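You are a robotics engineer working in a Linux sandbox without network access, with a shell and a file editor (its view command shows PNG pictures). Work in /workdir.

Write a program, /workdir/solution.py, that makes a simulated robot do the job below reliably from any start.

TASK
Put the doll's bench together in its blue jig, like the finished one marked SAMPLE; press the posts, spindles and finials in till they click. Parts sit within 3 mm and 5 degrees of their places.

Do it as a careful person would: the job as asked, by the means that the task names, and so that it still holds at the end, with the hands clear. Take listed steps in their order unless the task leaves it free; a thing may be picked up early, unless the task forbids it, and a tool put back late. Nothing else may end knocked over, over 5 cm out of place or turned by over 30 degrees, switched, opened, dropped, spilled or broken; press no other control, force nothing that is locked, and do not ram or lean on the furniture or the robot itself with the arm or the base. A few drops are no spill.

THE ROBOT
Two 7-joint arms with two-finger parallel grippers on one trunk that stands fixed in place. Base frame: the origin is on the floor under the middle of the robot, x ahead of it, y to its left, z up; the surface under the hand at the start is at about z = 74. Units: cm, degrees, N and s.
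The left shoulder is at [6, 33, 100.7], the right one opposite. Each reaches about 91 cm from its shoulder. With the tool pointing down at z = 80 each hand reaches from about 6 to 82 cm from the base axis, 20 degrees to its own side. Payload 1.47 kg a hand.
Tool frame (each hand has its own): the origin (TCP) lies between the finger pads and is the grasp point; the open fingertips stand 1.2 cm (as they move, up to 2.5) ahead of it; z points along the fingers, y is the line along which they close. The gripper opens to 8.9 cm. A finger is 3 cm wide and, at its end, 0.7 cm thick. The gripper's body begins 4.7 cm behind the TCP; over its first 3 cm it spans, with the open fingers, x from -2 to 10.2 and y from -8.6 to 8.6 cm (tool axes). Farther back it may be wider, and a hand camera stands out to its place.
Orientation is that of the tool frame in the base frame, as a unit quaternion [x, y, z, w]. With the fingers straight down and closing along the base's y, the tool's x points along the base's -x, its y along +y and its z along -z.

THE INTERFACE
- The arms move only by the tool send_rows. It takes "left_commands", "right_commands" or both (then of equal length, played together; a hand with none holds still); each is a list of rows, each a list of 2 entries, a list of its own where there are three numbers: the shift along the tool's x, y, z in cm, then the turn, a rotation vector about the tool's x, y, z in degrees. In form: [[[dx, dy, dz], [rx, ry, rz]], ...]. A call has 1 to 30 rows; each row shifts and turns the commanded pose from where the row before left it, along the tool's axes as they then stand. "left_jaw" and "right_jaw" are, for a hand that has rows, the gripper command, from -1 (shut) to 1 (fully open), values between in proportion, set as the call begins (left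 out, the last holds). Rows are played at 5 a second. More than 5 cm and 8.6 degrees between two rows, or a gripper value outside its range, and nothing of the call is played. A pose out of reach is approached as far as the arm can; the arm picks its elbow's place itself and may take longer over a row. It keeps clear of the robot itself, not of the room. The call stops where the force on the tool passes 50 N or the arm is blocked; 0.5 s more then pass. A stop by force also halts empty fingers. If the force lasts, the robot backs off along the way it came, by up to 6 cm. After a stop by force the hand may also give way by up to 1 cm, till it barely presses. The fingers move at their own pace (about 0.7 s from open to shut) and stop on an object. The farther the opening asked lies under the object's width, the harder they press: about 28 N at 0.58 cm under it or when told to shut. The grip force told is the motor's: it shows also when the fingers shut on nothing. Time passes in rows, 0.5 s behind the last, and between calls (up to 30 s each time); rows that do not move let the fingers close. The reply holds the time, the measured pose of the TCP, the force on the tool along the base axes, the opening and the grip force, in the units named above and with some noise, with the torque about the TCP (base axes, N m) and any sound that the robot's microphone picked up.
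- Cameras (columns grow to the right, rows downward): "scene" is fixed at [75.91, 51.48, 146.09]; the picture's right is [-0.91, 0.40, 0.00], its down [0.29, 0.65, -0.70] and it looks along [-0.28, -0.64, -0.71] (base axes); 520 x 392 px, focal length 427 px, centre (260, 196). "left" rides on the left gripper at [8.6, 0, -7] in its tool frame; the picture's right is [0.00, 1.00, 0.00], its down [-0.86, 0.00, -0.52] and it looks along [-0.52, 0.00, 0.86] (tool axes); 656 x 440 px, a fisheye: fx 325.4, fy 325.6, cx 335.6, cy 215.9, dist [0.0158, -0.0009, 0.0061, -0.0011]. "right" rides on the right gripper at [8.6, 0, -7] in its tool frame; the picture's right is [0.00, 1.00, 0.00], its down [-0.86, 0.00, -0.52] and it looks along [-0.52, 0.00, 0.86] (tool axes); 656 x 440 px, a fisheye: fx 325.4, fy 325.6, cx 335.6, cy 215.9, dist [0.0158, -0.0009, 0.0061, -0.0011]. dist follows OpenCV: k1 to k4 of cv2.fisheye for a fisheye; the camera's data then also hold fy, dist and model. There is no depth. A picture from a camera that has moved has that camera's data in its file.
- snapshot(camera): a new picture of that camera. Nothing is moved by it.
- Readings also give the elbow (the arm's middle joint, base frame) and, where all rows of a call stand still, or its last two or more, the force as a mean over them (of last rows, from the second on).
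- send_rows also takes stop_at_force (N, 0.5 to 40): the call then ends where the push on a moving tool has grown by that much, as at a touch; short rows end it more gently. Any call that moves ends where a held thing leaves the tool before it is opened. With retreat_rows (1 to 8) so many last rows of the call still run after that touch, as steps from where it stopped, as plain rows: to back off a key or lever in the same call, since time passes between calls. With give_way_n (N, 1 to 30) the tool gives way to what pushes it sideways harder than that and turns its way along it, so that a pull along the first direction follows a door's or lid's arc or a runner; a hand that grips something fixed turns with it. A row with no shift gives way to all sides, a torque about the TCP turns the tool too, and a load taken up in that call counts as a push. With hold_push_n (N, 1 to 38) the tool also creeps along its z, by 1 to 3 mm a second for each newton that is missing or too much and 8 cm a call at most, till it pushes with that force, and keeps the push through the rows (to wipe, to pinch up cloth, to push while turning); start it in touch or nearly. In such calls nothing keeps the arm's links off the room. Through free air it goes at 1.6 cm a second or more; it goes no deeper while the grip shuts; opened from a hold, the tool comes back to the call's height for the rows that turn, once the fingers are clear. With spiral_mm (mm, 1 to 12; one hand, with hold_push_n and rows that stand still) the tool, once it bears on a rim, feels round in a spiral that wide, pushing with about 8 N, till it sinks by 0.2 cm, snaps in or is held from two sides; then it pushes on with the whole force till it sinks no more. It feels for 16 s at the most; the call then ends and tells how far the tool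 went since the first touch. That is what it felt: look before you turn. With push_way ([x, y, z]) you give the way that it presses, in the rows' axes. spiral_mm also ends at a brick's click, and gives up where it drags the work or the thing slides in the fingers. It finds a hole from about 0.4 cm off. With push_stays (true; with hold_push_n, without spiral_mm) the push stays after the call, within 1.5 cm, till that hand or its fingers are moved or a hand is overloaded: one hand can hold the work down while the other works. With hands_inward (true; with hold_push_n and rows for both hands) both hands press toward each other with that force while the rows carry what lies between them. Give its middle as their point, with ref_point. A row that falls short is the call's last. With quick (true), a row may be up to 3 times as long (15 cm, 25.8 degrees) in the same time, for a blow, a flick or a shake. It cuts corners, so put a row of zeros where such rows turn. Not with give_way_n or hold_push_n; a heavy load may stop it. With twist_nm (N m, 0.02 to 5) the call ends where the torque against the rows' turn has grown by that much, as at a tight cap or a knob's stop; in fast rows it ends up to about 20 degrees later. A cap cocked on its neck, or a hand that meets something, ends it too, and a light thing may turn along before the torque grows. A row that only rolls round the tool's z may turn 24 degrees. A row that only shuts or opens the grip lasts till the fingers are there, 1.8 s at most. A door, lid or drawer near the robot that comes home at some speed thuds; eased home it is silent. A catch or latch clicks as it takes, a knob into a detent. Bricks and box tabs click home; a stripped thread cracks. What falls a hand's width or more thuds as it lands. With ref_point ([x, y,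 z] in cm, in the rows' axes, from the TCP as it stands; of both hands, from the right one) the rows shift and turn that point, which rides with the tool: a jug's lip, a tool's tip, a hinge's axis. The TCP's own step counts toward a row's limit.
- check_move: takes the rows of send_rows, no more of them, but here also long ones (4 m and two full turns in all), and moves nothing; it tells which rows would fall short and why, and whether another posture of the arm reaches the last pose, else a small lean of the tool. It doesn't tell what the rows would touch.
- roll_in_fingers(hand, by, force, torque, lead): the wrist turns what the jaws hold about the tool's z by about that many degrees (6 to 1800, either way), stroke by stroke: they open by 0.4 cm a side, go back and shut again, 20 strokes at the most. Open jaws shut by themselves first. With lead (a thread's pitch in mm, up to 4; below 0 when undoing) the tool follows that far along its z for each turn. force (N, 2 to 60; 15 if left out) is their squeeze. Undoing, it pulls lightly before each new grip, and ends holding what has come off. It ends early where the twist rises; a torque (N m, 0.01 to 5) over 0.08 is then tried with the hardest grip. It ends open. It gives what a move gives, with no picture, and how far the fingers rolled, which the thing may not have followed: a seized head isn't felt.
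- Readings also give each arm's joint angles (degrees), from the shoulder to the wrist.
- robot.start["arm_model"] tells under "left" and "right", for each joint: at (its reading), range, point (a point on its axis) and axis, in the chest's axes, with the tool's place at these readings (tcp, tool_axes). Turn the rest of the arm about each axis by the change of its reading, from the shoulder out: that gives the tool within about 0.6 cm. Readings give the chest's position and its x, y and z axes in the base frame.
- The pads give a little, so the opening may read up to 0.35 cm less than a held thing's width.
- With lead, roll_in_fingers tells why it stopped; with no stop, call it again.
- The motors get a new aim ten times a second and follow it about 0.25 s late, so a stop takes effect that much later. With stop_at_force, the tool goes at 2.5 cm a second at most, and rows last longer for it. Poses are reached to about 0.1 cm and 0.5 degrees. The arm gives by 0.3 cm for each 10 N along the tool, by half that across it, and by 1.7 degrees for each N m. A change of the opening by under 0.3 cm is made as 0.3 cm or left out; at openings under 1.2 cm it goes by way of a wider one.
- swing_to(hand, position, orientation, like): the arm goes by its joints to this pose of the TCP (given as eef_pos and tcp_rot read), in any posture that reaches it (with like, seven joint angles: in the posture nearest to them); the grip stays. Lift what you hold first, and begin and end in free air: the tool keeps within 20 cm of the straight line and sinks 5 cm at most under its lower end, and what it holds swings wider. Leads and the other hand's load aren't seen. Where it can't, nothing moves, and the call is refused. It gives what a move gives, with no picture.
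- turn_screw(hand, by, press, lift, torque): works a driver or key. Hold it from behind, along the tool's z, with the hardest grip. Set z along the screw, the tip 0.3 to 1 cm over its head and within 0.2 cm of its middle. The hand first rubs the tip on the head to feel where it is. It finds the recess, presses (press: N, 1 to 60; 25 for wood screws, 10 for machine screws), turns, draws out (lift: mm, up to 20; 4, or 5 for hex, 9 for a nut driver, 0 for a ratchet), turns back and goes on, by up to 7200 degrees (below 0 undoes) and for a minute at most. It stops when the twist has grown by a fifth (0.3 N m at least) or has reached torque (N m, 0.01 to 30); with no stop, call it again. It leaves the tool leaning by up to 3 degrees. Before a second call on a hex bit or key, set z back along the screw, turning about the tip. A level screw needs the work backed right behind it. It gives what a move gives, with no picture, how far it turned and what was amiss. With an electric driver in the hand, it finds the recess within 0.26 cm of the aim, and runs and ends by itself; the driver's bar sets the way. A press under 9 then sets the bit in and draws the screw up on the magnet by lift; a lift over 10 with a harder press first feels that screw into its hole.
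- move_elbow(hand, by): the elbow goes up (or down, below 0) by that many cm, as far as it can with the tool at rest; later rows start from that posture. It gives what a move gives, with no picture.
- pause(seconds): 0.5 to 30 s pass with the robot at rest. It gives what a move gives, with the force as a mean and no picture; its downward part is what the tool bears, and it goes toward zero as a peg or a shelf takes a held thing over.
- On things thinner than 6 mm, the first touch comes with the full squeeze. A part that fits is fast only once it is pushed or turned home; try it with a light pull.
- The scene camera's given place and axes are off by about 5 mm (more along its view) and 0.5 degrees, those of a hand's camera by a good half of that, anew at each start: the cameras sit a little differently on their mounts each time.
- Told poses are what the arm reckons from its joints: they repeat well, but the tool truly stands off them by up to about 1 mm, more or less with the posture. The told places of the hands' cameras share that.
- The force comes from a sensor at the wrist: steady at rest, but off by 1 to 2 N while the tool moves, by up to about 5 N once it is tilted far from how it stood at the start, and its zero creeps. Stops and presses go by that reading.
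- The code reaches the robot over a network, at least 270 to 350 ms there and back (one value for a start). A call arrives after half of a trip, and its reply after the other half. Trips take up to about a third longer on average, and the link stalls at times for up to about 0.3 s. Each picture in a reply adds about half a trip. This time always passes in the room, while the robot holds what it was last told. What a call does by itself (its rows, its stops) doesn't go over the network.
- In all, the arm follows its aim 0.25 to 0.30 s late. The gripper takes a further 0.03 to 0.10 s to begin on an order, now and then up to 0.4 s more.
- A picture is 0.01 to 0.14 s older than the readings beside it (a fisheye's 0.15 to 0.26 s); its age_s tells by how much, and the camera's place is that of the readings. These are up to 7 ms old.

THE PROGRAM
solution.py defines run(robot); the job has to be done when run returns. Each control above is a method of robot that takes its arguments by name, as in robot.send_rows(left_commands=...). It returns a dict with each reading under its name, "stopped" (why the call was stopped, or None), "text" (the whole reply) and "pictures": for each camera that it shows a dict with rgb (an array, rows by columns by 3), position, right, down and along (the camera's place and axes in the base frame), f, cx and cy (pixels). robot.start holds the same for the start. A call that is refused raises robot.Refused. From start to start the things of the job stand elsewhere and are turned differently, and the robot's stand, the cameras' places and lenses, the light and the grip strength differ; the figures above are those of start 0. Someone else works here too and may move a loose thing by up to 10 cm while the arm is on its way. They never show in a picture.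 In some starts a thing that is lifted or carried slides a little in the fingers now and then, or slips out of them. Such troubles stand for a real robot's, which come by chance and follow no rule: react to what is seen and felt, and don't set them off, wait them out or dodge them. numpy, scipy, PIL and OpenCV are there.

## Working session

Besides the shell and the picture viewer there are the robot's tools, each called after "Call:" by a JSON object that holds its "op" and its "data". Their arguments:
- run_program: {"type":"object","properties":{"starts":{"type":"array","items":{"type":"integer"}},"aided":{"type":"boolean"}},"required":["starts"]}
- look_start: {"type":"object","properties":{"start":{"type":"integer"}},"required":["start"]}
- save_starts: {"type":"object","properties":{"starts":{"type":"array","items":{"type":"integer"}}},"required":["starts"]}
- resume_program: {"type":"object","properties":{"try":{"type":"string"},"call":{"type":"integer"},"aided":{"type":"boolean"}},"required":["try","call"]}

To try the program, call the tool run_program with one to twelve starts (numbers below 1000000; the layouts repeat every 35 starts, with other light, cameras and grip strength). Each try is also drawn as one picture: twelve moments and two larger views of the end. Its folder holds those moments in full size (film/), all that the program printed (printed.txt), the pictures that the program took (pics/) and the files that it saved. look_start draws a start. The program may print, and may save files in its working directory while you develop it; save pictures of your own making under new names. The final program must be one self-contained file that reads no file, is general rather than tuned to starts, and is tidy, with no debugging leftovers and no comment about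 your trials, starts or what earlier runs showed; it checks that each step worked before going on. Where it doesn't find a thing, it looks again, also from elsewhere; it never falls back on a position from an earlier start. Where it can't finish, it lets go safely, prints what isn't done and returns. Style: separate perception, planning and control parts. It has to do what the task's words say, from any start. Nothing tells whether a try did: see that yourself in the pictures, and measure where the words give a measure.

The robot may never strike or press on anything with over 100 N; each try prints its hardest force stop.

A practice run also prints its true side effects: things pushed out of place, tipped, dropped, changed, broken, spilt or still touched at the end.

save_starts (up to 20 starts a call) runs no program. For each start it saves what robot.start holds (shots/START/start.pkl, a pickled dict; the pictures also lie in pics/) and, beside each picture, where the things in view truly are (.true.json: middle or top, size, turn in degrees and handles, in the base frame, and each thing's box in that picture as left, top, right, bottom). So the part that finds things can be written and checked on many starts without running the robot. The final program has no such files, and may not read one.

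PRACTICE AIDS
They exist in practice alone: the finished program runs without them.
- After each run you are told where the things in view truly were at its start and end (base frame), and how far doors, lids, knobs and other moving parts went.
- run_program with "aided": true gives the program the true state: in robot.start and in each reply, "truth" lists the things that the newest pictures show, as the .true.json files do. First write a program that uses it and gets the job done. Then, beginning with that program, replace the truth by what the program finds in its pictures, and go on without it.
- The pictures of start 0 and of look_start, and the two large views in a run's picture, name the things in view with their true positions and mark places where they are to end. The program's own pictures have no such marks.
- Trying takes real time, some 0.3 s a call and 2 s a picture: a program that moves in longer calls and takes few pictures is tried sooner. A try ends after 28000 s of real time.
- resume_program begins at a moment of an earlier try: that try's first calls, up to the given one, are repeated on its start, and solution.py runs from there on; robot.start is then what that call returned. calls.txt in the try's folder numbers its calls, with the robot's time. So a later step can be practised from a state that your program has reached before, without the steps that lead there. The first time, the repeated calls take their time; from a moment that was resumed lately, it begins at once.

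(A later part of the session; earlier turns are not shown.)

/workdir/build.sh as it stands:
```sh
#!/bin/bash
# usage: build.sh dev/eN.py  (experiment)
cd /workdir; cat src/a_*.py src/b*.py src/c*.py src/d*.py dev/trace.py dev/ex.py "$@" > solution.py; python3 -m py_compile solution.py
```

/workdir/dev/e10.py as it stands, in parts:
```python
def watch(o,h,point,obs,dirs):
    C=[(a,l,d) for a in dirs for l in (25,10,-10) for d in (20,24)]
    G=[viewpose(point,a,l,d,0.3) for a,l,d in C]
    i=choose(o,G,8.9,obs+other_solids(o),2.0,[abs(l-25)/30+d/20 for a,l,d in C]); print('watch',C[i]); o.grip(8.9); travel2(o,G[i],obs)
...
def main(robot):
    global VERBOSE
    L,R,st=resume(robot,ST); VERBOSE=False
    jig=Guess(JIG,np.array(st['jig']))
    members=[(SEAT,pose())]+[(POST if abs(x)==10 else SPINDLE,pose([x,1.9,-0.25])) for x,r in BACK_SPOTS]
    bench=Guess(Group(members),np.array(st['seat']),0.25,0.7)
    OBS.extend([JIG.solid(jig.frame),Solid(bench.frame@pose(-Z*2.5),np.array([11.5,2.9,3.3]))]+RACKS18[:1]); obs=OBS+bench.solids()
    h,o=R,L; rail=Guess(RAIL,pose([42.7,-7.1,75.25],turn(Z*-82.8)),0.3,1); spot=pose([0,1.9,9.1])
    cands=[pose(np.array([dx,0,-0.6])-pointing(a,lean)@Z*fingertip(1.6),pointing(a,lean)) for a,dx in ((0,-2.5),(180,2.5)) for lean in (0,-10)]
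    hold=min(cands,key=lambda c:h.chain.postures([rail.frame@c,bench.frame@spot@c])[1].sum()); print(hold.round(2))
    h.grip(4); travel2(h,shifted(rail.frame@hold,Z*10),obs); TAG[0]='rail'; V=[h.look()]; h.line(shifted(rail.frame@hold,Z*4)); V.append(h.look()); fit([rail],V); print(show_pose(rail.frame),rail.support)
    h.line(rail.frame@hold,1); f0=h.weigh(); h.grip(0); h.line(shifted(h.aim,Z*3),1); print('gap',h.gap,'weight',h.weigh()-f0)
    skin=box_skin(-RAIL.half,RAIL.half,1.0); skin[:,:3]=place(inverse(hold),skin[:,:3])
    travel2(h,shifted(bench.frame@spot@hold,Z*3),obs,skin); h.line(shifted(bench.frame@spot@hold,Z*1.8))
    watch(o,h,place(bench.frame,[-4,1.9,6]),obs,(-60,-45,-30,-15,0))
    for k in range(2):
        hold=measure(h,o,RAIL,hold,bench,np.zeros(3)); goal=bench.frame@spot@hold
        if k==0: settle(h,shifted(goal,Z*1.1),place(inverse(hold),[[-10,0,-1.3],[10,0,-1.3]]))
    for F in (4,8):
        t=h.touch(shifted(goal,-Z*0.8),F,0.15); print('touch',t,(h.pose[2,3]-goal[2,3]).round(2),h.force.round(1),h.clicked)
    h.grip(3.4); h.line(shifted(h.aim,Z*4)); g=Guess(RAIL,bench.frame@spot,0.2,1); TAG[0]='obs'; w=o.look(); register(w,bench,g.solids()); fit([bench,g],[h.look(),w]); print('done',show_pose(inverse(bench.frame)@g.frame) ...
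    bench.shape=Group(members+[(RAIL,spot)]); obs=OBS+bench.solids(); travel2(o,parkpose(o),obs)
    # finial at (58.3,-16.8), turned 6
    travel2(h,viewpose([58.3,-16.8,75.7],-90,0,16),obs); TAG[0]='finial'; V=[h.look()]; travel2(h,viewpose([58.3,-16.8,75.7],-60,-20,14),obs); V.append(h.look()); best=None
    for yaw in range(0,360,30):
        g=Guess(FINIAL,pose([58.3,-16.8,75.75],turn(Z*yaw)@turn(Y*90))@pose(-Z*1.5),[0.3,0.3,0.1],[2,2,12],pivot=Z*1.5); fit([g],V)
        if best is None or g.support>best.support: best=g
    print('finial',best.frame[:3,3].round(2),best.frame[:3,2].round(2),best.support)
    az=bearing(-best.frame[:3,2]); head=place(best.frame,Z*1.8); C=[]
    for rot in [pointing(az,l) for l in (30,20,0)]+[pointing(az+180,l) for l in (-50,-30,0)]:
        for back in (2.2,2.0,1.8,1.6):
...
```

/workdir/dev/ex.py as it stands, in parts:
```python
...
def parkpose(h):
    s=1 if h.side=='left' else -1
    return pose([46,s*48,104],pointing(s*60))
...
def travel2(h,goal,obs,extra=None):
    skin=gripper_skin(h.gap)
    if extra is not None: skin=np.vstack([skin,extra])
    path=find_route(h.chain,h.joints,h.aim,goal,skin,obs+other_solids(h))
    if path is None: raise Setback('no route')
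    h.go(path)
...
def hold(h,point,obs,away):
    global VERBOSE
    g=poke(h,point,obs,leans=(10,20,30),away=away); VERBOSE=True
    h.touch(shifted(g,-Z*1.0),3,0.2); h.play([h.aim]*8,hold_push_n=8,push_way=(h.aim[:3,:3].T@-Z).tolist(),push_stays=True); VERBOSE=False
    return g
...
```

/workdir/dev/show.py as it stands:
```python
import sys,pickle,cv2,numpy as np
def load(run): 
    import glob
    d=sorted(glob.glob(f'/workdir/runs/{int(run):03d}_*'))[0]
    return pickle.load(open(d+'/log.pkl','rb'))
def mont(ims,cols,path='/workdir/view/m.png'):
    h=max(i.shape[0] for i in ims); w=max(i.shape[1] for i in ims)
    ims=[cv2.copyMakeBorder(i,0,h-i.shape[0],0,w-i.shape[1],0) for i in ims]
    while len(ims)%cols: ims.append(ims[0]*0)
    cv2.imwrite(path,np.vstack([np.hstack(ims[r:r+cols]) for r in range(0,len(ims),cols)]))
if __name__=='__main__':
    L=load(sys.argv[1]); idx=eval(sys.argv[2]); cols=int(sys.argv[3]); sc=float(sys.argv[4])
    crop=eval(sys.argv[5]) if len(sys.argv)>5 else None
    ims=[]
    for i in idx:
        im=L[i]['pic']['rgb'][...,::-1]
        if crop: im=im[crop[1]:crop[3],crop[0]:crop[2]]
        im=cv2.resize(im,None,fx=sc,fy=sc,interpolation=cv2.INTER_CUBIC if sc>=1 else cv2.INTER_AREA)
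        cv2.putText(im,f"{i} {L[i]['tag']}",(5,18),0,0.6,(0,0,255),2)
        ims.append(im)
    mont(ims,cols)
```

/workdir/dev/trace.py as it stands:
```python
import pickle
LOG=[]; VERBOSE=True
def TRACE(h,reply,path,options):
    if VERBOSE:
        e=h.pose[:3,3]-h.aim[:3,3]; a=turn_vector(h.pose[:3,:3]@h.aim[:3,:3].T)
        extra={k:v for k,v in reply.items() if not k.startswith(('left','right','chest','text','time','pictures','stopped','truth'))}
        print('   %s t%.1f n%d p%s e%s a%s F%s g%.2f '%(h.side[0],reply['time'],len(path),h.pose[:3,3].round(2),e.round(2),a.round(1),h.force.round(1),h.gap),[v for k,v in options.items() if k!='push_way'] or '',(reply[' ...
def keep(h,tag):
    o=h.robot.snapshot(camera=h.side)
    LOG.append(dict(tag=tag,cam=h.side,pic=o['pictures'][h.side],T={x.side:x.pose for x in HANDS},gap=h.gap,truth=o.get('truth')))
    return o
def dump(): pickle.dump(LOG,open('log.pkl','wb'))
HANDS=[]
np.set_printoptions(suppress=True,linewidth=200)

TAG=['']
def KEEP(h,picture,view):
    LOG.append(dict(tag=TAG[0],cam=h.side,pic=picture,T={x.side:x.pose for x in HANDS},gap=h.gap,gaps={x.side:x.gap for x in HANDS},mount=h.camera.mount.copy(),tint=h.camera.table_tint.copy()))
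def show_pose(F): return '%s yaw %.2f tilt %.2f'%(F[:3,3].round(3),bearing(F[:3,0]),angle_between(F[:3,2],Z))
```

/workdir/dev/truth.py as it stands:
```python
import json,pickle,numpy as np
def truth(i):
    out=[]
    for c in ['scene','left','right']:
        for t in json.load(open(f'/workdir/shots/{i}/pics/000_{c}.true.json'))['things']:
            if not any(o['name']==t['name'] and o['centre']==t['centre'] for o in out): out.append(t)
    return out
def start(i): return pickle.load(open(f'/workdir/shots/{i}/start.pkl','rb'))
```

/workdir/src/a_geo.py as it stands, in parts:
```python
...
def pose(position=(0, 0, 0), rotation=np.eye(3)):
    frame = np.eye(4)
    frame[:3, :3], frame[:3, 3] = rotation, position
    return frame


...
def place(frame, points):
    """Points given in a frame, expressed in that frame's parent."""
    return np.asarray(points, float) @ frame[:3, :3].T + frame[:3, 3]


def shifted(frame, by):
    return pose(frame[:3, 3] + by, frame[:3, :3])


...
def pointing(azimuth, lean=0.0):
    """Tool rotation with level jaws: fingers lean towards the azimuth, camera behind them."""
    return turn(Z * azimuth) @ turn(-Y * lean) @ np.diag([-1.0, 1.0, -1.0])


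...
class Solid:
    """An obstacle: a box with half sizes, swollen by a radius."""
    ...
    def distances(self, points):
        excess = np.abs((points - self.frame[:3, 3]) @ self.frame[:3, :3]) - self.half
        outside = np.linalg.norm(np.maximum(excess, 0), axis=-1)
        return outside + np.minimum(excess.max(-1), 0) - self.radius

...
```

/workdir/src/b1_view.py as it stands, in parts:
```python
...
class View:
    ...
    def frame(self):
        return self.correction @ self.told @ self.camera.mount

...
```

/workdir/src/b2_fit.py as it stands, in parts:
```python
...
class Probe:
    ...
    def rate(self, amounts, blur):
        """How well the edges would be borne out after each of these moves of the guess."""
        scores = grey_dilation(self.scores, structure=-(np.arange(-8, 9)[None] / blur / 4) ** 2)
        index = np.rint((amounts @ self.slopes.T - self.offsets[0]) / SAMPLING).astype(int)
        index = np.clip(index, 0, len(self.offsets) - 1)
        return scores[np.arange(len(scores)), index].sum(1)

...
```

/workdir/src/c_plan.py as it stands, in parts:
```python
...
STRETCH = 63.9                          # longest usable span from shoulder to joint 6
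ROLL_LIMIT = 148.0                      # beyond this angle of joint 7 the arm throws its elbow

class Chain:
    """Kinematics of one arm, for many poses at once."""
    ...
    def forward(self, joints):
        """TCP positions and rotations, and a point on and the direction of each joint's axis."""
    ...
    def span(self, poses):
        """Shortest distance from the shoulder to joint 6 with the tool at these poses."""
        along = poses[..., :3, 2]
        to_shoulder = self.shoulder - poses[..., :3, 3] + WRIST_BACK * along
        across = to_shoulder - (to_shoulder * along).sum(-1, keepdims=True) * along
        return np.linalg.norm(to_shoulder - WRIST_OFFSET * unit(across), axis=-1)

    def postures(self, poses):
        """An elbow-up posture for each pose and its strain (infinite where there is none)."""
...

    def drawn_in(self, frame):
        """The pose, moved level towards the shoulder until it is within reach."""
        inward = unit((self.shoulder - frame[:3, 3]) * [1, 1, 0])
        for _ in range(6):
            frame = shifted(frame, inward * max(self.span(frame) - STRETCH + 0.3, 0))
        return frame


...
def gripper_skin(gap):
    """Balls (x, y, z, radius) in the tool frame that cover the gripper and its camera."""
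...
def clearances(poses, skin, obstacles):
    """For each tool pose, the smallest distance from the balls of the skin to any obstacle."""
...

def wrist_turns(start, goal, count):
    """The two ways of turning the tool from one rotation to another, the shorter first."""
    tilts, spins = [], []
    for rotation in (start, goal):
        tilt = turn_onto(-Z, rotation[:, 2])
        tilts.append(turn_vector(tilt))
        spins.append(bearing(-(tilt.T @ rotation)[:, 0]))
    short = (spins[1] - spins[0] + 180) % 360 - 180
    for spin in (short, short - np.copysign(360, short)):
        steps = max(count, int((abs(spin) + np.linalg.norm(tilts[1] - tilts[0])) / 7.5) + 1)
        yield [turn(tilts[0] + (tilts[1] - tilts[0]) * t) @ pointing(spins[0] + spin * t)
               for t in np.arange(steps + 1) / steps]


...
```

Call:
{"op": "resume_program", "data": {"try": "016_start18", "call": 380}}

```text
start 18: the program ran to its end; ended at 866 s after 10 calls; force stops 0; side effects: settle rail is still touched; picture: runs/017_start18/film.png
truly, at the start (base frame, cm): blue leg jig middle [65.6, 0.3, 76.7], turned 95.0 degrees; doll bench leg middle [55.0, 34.2, 79.4], turned -90.0 degrees; doll bench leg middle [55.0, 29.8, 79.4], turned -90.0 degrees; doll bench leg middle [55.0, 25.4, 79.4], turned -90.0 degrees; doll bench leg middle [55.0, 21.0, 79.4], turned -90.0 degrees; doll bench seat middle [52.6, 5.3, 75.8], turned -84.0 degrees; crest rail middle [42.8, -7.2, 75.3], turned 97.0 degrees; pale back spindle middle [68.0, -15.5, 79.6], turned -90.0 degrees; pale back spindle middle [68.0, -19.9, 79.6], turned -90.0 degrees; pale back spindle middle [68.0, -24.3, 79.6], turned -90.0 degrees; pale back spindle middle [68.0, -28.7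, 79.6], turned -90.0 degrees; pale back spindle middle [68.0, -33.1, 79.6], turned -90.0 degrees; thick back post middle [68.0, 31.0, 79.6], turned -90.0 degrees; thick back post middle [68.0, 25.0, 79.6], turned -90.0 degrees; acorn finial middle [58.3, -16.8, 75.7], turned 6.0 degrees; acorn finial middle [49.2, -31.4, 75.7], turned -107.0 degrees
truly, at the end (base frame, cm): blue leg jig middle [65.6, 0.3, 76.7], turned 95.0 degrees; doll bench leg middle [63.1, 8.1, 79.8], turned 57.0 degrees; doll bench leg middle [64.5, -7.8, 79.8], turned 170.0 degrees; doll bench leg middle [66.7, 8.4, 79.8], turned 76.0 degrees; doll bench leg middle [68.1, -7.5, 79.8], turned 106.0 degrees; doll bench seat middle [65.6, 0.3, 84.0], turned -85.0 degrees; crest rail middle [42.8, -7.2, 78.3], turned 97.0 degrees; pale back spindle middle [66.9, 7.1, 88.2], turned -104.0 degrees; pale back spindle middle [67.2, 3.8, 88.2], turned -101.0 degrees; pale back spindle middle [67.5, 0.5, 88.2], turned -90.0 degrees; pale back spindle middle [67.8, -2.8, 88.2], turned 89.0 degrees; pale back spindle middle [68.1, -6.1, 88.2], turned 110.0 degrees; thick back post middle [66.6, 10.5, 88.2], turned 80.0 degrees; thick back post middle [68.4, -9.5, 88.2], turned 15.0 degrees; acorn finial middle [58.3, -16.8, 75.7], turned 6.0 degrees; acorn finial middle [49.2, -31.4, 75.7], turned -107.0 degrees
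True ['stopped', 'text', 'time']
[[-1.   0.   0.  -2.5]
 [ 0.   1.   0.   0. ]
 [ 0.   0.  -1.   1.9]
 [ 0.   0.   0.   1. ]]
[42.814 -7.029 75.309] yaw -82.73 tilt 0.16 0.9454545454545454
gap 1.6 weight [-0.4  -0.21 -0.43]
Traceback (most recent call last):
  File "solution.py", line 838, in run
    try: main(robot)
         ~~~~^^^^^^^
  File "solution.py", line 972, in main
    travel2(h,shifted(bench.frame@spot@hold,Z*3),obs,skin); h.line(shifted(bench.frame@spot@hold,Z*1.8))
    ~~~~~~~^^^^^^^^^^^^^^^^^^^^^^^^^^^^^^^^^^^^^^^^^^^^^^^
  File "solution.py", line 900, in travel2
    if path is None: raise Setback('no route')
                     ^^^^^^^^^^^^^^^^^^^^^^^^^
<run_path>.Setback: no route
```

```bash
cd /workdir; python3 - <<'EOF'
s=open('dev/e10.py').read()
s=s.replace("for a,dx in ((0,-2.5),(180,2.5)) for lean in (0,-10)]","for a in (0,180) for dx in (-4,-2,2,4) for lean in (0,-15,-30,-40)]")
s=s.replace("hold=min(cands,key=lambda c:h.chain.postures([rail.frame@c,bench.frame@spot@c])[1].sum()); print(hold.round(2))","cost=[h.chain.postures([rail.frame@c,shifted(bench.frame@spot@c,Z*3)])[1].sum() for c in cands]; print(np.round(cost,1)); hold=cands[np.argmin(cost)]; hold=shifted(hold,Z*1.55*abs(hold[2,0]))")
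s=s.replace("h,o=R,L; rail","h,o=L,R; rail").replace("watch(o,h,place(bench.frame,[-4,1.9,6]),obs,(-60,-45,-30,-15,0))","watch(o,h,place(bench.frame,[4,1.9,6]),obs,(60,45,30,15,0))").replace("    # finial at","    travel2(h,parkpose(h),obs); h,o=R,L\n    # finial at")
open('dev/e10.py','w').write(s)
EOF
./build.sh dev/st18.py dev/e10.py
```

```text
(no output)
```

Call:
{"op": "resume_program", "data": {"try": "016_start18", "call": 380}}

```text
start 18: the program ran to its end; ended at 875 s after 14 calls; force stops 0; side effects: settle rail is still touched; picture: runs/018_start18/film.png
truly, at the start (base frame, cm): blue leg jig middle [65.6, 0.3, 76.7], turned 95.0 degrees; doll bench leg middle [55.0, 34.2, 79.4], turned -90.0 degrees; doll bench leg middle [55.0, 29.8, 79.4], turned -90.0 degrees; doll bench leg middle [55.0, 25.4, 79.4], turned -90.0 degrees; doll bench leg middle [55.0, 21.0, 79.4], turned -90.0 degrees; doll bench seat middle [52.6, 5.3, 75.8], turned -84.0 degrees; crest rail middle [42.8, -7.2, 75.3], turned 97.0 degrees; pale back spindle middle [68.0, -15.5, 79.6], turned -90.0 degrees; pale back spindle middle [68.0, -19.9, 79.6], turned -90.0 degrees; pale back spindle middle [68.0, -24.3, 79.6], turned -90.0 degrees; pale back spindle middle [68.0, -28.7, 79.6], turned -90.0 degrees; pale back spindle middle [68.0, -33.1, 79.6], turned -90.0 degrees; thick back post middle [68.0, 31.0, 79.6], turned -90.0 degrees; thick back post middle [68.0, 25.0, 79.6], turned -90.0 degrees; acorn finial middle [58.3, -16.8, 75.7], turned 6.0 degrees; acorn finial middle [49.2, -31.4, 75.7], turned -107.0 degrees
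truly, at the end (base frame, cm): blue leg jig middle [65.6, 0.3, 76.7], turned 95.0 degrees; doll bench leg middle [63.1, 8.1, 79.8], turned 57.0 degrees; doll bench leg middle [64.5, -7.8, 79.8], turned 170.0 degrees; doll bench leg middle [66.7, 8.4, 79.8], turned 76.0 degrees; doll bench leg middle [68.1, -7.5, 79.8], turned 106.0 degrees; doll bench seat middle [65.6, 0.3, 84.0], turned -85.0 degrees; crest rail middle [67.5, 0.6, 95.1], turned 95.0 degrees; pale back spindle middle [66.9, 7.1, 88.2], turned -104.0 degrees; pale back spindle middle [67.2, 3.8, 88.2], turned -101.0 degrees; pale back spindle middle [67.5, 0.5, 88.2], turned -90.0 degrees; pale back spindle middle [67.8, -2.8, 88.2], turned 89.0 degrees; pale back spindle middle [68.1, -6.1, 88.2], turned 110.0 degrees; thick back post middle [66.6, 10.5, 88.2], turned 80.0 degrees; thick back post middle [68.4, -9.5, 88.2], turned 15.0 degrees; acorn finial middle [58.3, -16.8, 75.7], turned 6.0 degrees; acorn finial middle [49.2, -31.4, 75.7], turned -107.0 degrees
True ['stopped', 'text', 'time']
[2.5 inf inf inf inf inf inf inf inf inf inf inf inf inf inf inf 1.3 0.3 0.7 1.5 inf 0.4 0.6 1.5 inf 0.9 0.5 1.4 inf 1.3 0.5 1.3]
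[42.834 -7.25  75.346] yaw -83.07 tilt 0.06 1.0
gap 1.6 weight [-0.25 -0.25 -0.86]
Traceback (most recent call last):
  File "solution.py", line 838, in run
    try: main(robot)
         ~~~~^^^^^^^
  File "solution.py", line 973, in main
    watch(o,h,place(bench.frame,[4,1.9,6]),obs,(60,45,30,15,0))
    ~~~~~^^^^^^^^^^^^^^^^^^^^^^^^^^^^^^^^^^^^^^^^^^^^^^^^^^^^^^
  File "solution.py", line 951, in watch
    i=choose(o,G,8.9,obs+other_solids(o),2.0,[abs(l-25)/30+d/20 for a,l,d in C]); print('watch',C[i]); o.grip(8.9); travel2(o,G[i],obs)
  File "solution.py", line 865, in choose
    if not np.isfinite(st[i]): raise Setback('no candidate')
                               ^^^^^^^^^^^^^^^^^^^^^^^^^^^^^
<run_path>.Setback: no candidate
```

```bash
cd /workdir; cut -c1-220 runs/018_start18/printed.txt | head -22
```

```text
True ['stopped', 'text', 'time']
[2.5 inf inf inf inf inf inf inf inf inf inf inf inf inf inf inf 1.3 0.3 0.7 1.5 inf 0.4 0.6 1.5 inf 0.9 0.5 1.4 inf 1.3 0.5 1.3]
[42.834 -7.25  75.346] yaw -83.07 tilt 0.06 1.0
gap 1.6 weight [-0.25 -0.25 -0.86]
Traceback (most recent call last):
  File "solution.py", line 838, in run
    try: main(robot)
         ~~~~^^^^^^^
  File "solution.py", line 973, in main
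    watch(o,h,place(bench.frame,[4,1.9,6]),obs,(60,45,30,15,0))
    ~~~~~^^^^^^^^^^^^^^^^^^^^^^^^^^^^^^^^^^^^^^^^^^^^^^^^^^^^^^
  File "solution.py", line 951, in watch
    i=choose(o,G,8.9,obs+other_solids(o),2.0,[abs(l-25)/30+d/20 for a,l,d in C]); print('watch',C[i]); o.grip(8.9); travel2(o,G[i],obs)
  File "solution.py", line 865, in choose
    if not np.isfinite(st[i]): raise Setback('no candidate')
                               ^^^^^^^^^^^^^^^^^^^^^^^^^^^^^
<run_path>.Setback: no candidate
```

```bash
cd /workdir; git init -q 2>/dev/null; mv src/c_plan.py src/c1_plan.py; python3 - <<'EOF'
s=open('src/c1_plan.py').read()
s=s.replace('''    def drawn_in(self''','''    def forearm(self, joints):
        """For each posture, points along the arm from the elbow to the wrist."""
        points = self.forward(joints)[2]
        return points[:, 3:4] + (points[:, 5:6] - points[:, 3:4]) * np.linspace(0, 1, 6)[:, None]

    def drawn_in(self''')
s=s.replace('''def wrist_turns(''','''def rate(chain, poses, skin, obstacles, least=0.2, rises=(0.0,)):
    """What each tool pose costs in strain and tight fit; infinite where it can't be taken.

    The poses must also be open to the arm when raised by each of the rises.
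    """
    poses = np.asarray(poses)
    costs = np.zeros(len(poses))
    raised = [poses + (pose(Z * rise) - pose()) for rise in rises]
    for frames in raised:
        costs[chain.span(frames) >= STRETCH] = np.inf
    for frames in raised:
        live = np.flatnonzero(np.isfinite(costs))
        room = clearances(frames[live], skin, obstacles)
        costs[live] += np.where(room >= least, 0.5 / (np.maximum(room, 0) + 0.2), np.inf) / len(rises)
    for frames in raised[:1] + raised[1:][-1:]:
        live = np.flatnonzero(np.isfinite(costs))
        joints, strain = chain.postures(frames[live])
        forearm = chain.forearm(joints)
        for solid in obstacles:
            strain[solid.distances(forearm).min(1, initial=np.inf) < ARM_RADIUS + 1.5] = np.inf
        costs[live] += strain / min(len(rises), 2)
    return costs


def viewpoints(target, azimuths, tilts, distances):
    """Tool poses whose camera sees the target, looking towards an azimuth at a tilt from plumb."""
    for azimuth, tilt, reach in product(azimuths, tilts, distances):
        eye = target - reach * pointing(azimuth, tilt)[:, 2]
        for rotation in (pointing(azimuth, tilt - SIGHT), pointing(azimuth + 180, -tilt - SIGHT)):
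            yield pose(eye - rotation @ CAMERA_PLACE, rotation)


def wrist_turns(''')
s=s.replace('''ROLL_LIMIT = 148.0 ''','''ARM_RADIUS = 6.0
CAMERA_PLACE = np.array([8.6, 0, -7])   # in the tool frame
SIGHT = 24.0                            # angle from the tool's z at which the camera sees best
AZIMUTHS = np.arange(-180, 180, 15)
ROLL_LIMIT = 148.0 ''')
open('src/c1_plan.py','w').write(s)
EOF
cd dev; cat > t7.py <<'EOF'
from lib import *
st=start(0); ch={s:Chain(st['arm_model'][s],np.array(st['chest position']),st['chest axes']) for s in ('left','right')}
for s,sg in (('left',1),('right',-1)):
    c=ch[s]; print(c.forward(np.radians([st[s+'_joint angles']]))[2][0].round(1).tolist(),st[s+'_elbow'])
    for x in (50,75):
        for y in (7,24,42):
            P=np.array(list(viewpoints(np.array([x,sg*y,75.]),AZIMUTHS,(0,12,24),(33,))))
            eye=P[:,:3,:3]@CAMERA_PLACE+P[:,:3,3]
            cost=rate(c,P,gripper_skin(8.9),[Solid(pose([60,0,70]),np.array([60,90,20.]))],2)+np.linalg.norm(eye[:,:2]-[x,sg*y],axis=1)/6
            i=cost.argmin(); print(s,x,y,cost[i].round(2),P[i,:3,3].round(),eye[i].round(),P[i,:3,0].round(1),P[i,:3,2].round(1),np.degrees(c.postures(P[i:i+1])[0][0]).round())
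EOF
python3 t7.py
```

```text
[[6.0, 33.0, 100.7], [6.0, 33.0, 100.7], [-0.7, 38.4, 128.7], [3.9, 36.4, 130.2], [35.7, 21.6, 131.9], [35.7, 21.6, 131.9], [42.6, 18.3, 122.2]] [3.9, 36.41, 130.18]
left 50 7 0.08 [46. 10. 98.] [ 50.   7. 108.] [ 0.8 -0.5  0.4] [ 0.4 -0.2 -0.9] [ 31. -17.  -0. 141.  -1.  32.   1.]
left 50 24 0.1 [46. 28. 98.] [ 50.  24. 108.] [ 0.6 -0.6  0.4] [ 0.3 -0.3 -0.9] [  3. -24.  -2. 145.  23.  44. -58.]
left 50 42 0.1 [46. 38. 98.] [ 50.  42. 108.] [0.6 0.6 0.4] [ 0.3  0.3 -0.9] [ -3. -24.   2. 145. -23.  44.  58.]
left 75 7 0.08 [70.  8. 98.] [ 75.   7. 108.] [ 0.9 -0.2  0.4] [ 0.4 -0.1 -0.9] [22. 26. -0. 89. -4. 42.  9.]
left 75 24 0.08 [70. 24. 98.] [ 75.  24. 108.] [0.9 0.  0.4] [ 0.4  0.  -0.9] [  9.  18.  -1. 101.  -6.  38.  12.]
left 75 42 0.08 [70. 42. 98.] [ 75.  42. 108.] [0.9 0.  0.4] [ 0.4  0.  -0.9] [ -9.  18.   1. 101.   6.  38. -12.]
[[6.0, -33.0, 100.7], [6.0, -33.0, 100.7], [7.7, -48.6, 125.5], [12.5, -46.6, 126.3], [43.5, -30.2, 126.2], [43.5, -30.2, 126.2], [49.8, -25.9, 116.6]] [12.5, -46.6, 126.39]
right 50 7 0.08 [ 46. -10.  98.] [ 50.  -7. 108.] [0.8 0.5 0.4] [ 0.4  0.2 -0.9] [ 31. -17.  -0. 141.  -1.  32.   1.]
right 50 24 0.1 [ 46. -28.  98.] [ 50. -24. 108.] [0.6 0.6 0.4] [ 0.3  0.3 -0.9] [  3. -24.  -2. 145.  23.  44. -58.]
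right 50 42 0.1 [ 46. -38.  98.] [ 50. -42. 108.] [ 0.6 -0.6  0.4] [ 0.3 -0.3 -0.9] [ -3. -24.   2. 145. -23.  44.  58.]
right 75 7 0.08 [70. -8. 98.] [ 75.  -7. 108.] [0.9 0.2 0.4] [ 0.4  0.1 -0.9] [22. 26. -0. 89. -4. 42.  9.]
right 75 24 0.08 [ 70. -24.  98.] [ 75. -24. 108.] [0.9 0.  0.4] [ 0.4  0.  -0.9] [  9.  18.  -1. 101.  -6.  38.  12.]
right 75 42 0.08 [ 70. -42.  98.] [ 75. -42. 108.] [0.9 0.  0.4] [ 0.4  0.  -0.9] [ -9.  18.   1. 101.   6.  38. -12.]
```

```bash
cd /workdir && ls -la . src dev && cat build.sh && cat src/a_geo.py
```

```text
.:
total 100
drwxr-xr-x 10 agent agent  4096 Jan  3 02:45 .
drwxr-xr-x 22 root  root   4096 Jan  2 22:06 ..
drwxr-xr-x  2 agent agent  4096 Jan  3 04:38 __pycache__
-rwxr-xr-x  1 agent agent   189 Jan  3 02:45 build.sh
drwxr-xr-x  2 agent agent  4096 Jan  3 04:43 dev
drwxr-xr-x  2 agent agent  4096 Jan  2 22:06 pics
drwxr-xr-x 18 agent agent  4096 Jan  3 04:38 runs
drwxr-xr-x 37 agent agent  4096 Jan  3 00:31 shots
-rw-r--r--  1 agent agent 54579 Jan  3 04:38 solution.py
drwxr-xr-x  2 agent agent  4096 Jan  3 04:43 src
drwxr-xr-x  3 agent agent  4096 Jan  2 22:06 start0
drwxr-xr-x  2 agent agent  4096 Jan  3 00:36 view

dev:
total 124
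drwxr-xr-x  2 agent agent 4096 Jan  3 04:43 .
drwxr-xr-x 10 agent agent 4096 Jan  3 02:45 ..
-rw-r--r--  1 agent agent 2080 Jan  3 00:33 base.py
-rw-r--r--  1 agent agent 2337 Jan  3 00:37 cam.py
-rw-r--r--  1 agent agent 1466 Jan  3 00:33 e1.py
-rw-r--r--  1 agent agent 5351 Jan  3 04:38 e10.py
-rw-r--r--  1 agent agent 1944 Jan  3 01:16 e2.py
-rw-r--r--  1 agent agent 1419 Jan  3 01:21 e3.py
-rw-r--r--  1 agent agent 2267 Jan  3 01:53 e4.py
-rw-r--r--  1 agent agent 3684 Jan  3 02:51 e5.py
-rw-r--r--  1 agent agent 2260 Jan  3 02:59 e6.py
-rw-r--r--  1 agent agent 2311 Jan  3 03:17 e7.py
-rw-r--r--  1 agent agent 1320 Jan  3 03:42 e8.py
-rw-r--r--  1 agent agent 1398 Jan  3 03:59 e9.py
-rw-r--r--  1 agent agent 6439 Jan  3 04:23 ex.py
-rw-r--r--  1 agent agent 2663 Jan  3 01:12 kin.py
-rw-r--r--  1 agent agent 2730 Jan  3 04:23 lib.py
-rw-r--r--  1 agent agent 1018 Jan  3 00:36 show.py
-rw-r--r--  1 agent agent 3017 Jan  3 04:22 st18.py
-rw-r--r--  1 agent agent  636 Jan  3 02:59 state11.pkl
-rw-r--r--  1 agent agent  777 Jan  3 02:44 t1.py
-rw-r--r--  1 agent agent 1348 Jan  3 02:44 t2.py
-rw-r--r--  1 agent agent 1609 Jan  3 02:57 t3.py
-rw-r--r--  1 agent agent  715 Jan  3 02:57 t4.py
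-rw-r--r--  1 agent agent  402 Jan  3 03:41 t5.py
-rw-r--r--  1 agent agent 2370 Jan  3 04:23 t6.py
-rw-r--r--  1 agent agent  788 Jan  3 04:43 t7.py
-rw-r--r--  1 agent agent 1200 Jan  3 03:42 trace.py
-rw-r--r--  1 agent agent  379 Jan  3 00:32 truth.py

src:
total 56
drwxr-xr-x  2 agent agent  4096 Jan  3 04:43 .
drwxr-xr-x 10 agent agent  4096 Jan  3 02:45 ..
-rw-r--r--  1 agent agent  4081 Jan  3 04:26 a_geo.py
-rw-r--r--  1 agent agent 10438 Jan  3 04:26 b1_view.py
-rw-r--r--  1 agent agent  9092 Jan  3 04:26 b2_fit.py
-rw-r--r--  1 agent agent 12162 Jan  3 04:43 c1_plan.py
-rw-r--r--  1 agent agent  4788 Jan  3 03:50 d_ctl.py
#!/bin/bash
# usage: build.sh dev/eN.py  (experiment)
cd /workdir; cat src/a_*.py src/b*.py src/c*.py src/d*.py dev/trace.py dev/ex.py "$@" > solution.py; python3 -m py_compile solution.py
"""Assembles the doll's bench in its jig: legs, seat, posts, spindles, crest rail, finials.

The file has five parts: geometry, perception, planning, control and the job itself.
Lengths are in cm, angles in degrees, and poses are 4 x 4 matrices in the base frame.
"""
from dataclasses import dataclass, field, replace
from itertools import product
from typing import NamedTuple

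import cv2
import numpy as np
from scipy.linalg import block_diag
from scipy.ndimage import grey_dilation, maximum_filter1d
from scipy.spatial.transform import Rotation

# ======================================================================================
# Geometry
# ======================================================================================

X, Y, Z = np.eye(3)


def unit(v):
    v = np.asarray(v, float)
    return v / np.maximum(np.linalg.norm(v, axis=-1, keepdims=True), 1e-12)


def turn(vector):
    """Rotation matrix of a rotation vector in degrees."""
    return Rotation.from_rotvec(np.asarray(vector, float), degrees=True).as_matrix()


def turn_vector(rotation):
    return Rotation.from_matrix(rotation).as_rotvec(degrees=True)


def pose(position=(0, 0, 0), rotation=np.eye(3)):
    frame = np.eye(4)
    frame[:3, :3], frame[:3, 3] = rotation, position
    return frame


def inverse(frame):
    return pose(-frame[:3, :3].T @ frame[:3, 3], frame[:3, :3].T)


def place(frame, points):
    """Points given in a frame, expressed in that frame's parent."""
    return np.asarray(points, float) @ frame[:3, :3].T + frame[:3, 3]


def shifted(frame, by):
    return pose(frame[:3, 3] + by, frame[:3, :3])


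def heading(angle):
    return np.array([np.cos(np.radians(angle)), np.sin(np.radians(angle)), 0.0])


def bearing(vector):
    return np.degrees(np.arctan2(vector[1], vector[0]))


def angle_between(a, b):
    return np.degrees(np.arccos(np.clip(unit(a) @ unit(b), -1, 1)))


def turn_onto(a, b):
    """The smallest rotation that takes direction a to direction b."""
    axis = np.cross(a, b)
    if np.linalg.norm(axis) < 1e-9:
        axis = np.cross(a, X if abs(unit(a)[0]) < 0.9 else Y)
    return turn(unit(axis) * angle_between(a, b))


def axes_from(y, z):
    """Rotation whose second and third columns are y and z."""
    z = unit(z)
    y = unit(y - (y @ z) * z)
    return np.column_stack([np.cross(y, z), y, z])


def distance(a, b):
    """How far two poses lie apart: (cm, degrees)."""
    return (np.linalg.norm(a[:3, 3] - b[:3, 3]),
            np.linalg.norm(turn_vector(a[:3, :3].T @ b[:3, :3])))


def between(a, b, step=4.5, step_angle=7.5):
    """Evenly spaced poses from a (left out) to b."""
    span, angle = distance(a, b)
    count = max(1, int(np.ceil(max(span / step, angle / step_angle))))
    swing = turn_vector(a[:3, :3].T @ b[:3, :3])
    return [pose(a[:3, 3] + (b[:3, 3] - a[:3, 3]) * t, a[:3, :3] @ turn(swing * t))
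            for t in np.arange(1, count + 1) / count]


def pointing(azimuth, lean=0.0):
    """Tool rotation with level jaws: fingers lean towards the azimuth, camera behind them."""
    return turn(Z * azimuth) @ turn(-Y * lean) @ np.diag([-1.0, 1.0, -1.0])


@dataclass
class Solid:
    """An obstacle: a box with half sizes, swollen by a radius."""
    frame: np.ndarray
    half: np.ndarray
    radius: float = 0.0

    def distances(self, points):
        excess = np.abs((points - self.frame[:3, 3]) @ self.frame[:3, :3]) - self.half
        outside = np.linalg.norm(np.maximum(excess, 0), axis=-1)
        return outside + np.minimum(excess.max(-1), 0) - self.radius

    def hides(self, eye, points):
        """Which of the points lie behind this solid, seen from the eye."""
        start = place(inverse(self.frame), eye)
        rays = place(inverse(self.frame), points) - start
        rays = np.where(np.abs(rays) < 1e-9, 1e-9, rays)
        half = self.half + 0.9 * self.radius
        one, other = (half - start) / rays, (-half - start) / rays
        enter, leave = np.minimum(one, other).max(-1), np.maximum(one, other).min(-1)
        return (enter < leave) & (enter < 0.99) & (leave > 0)
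```

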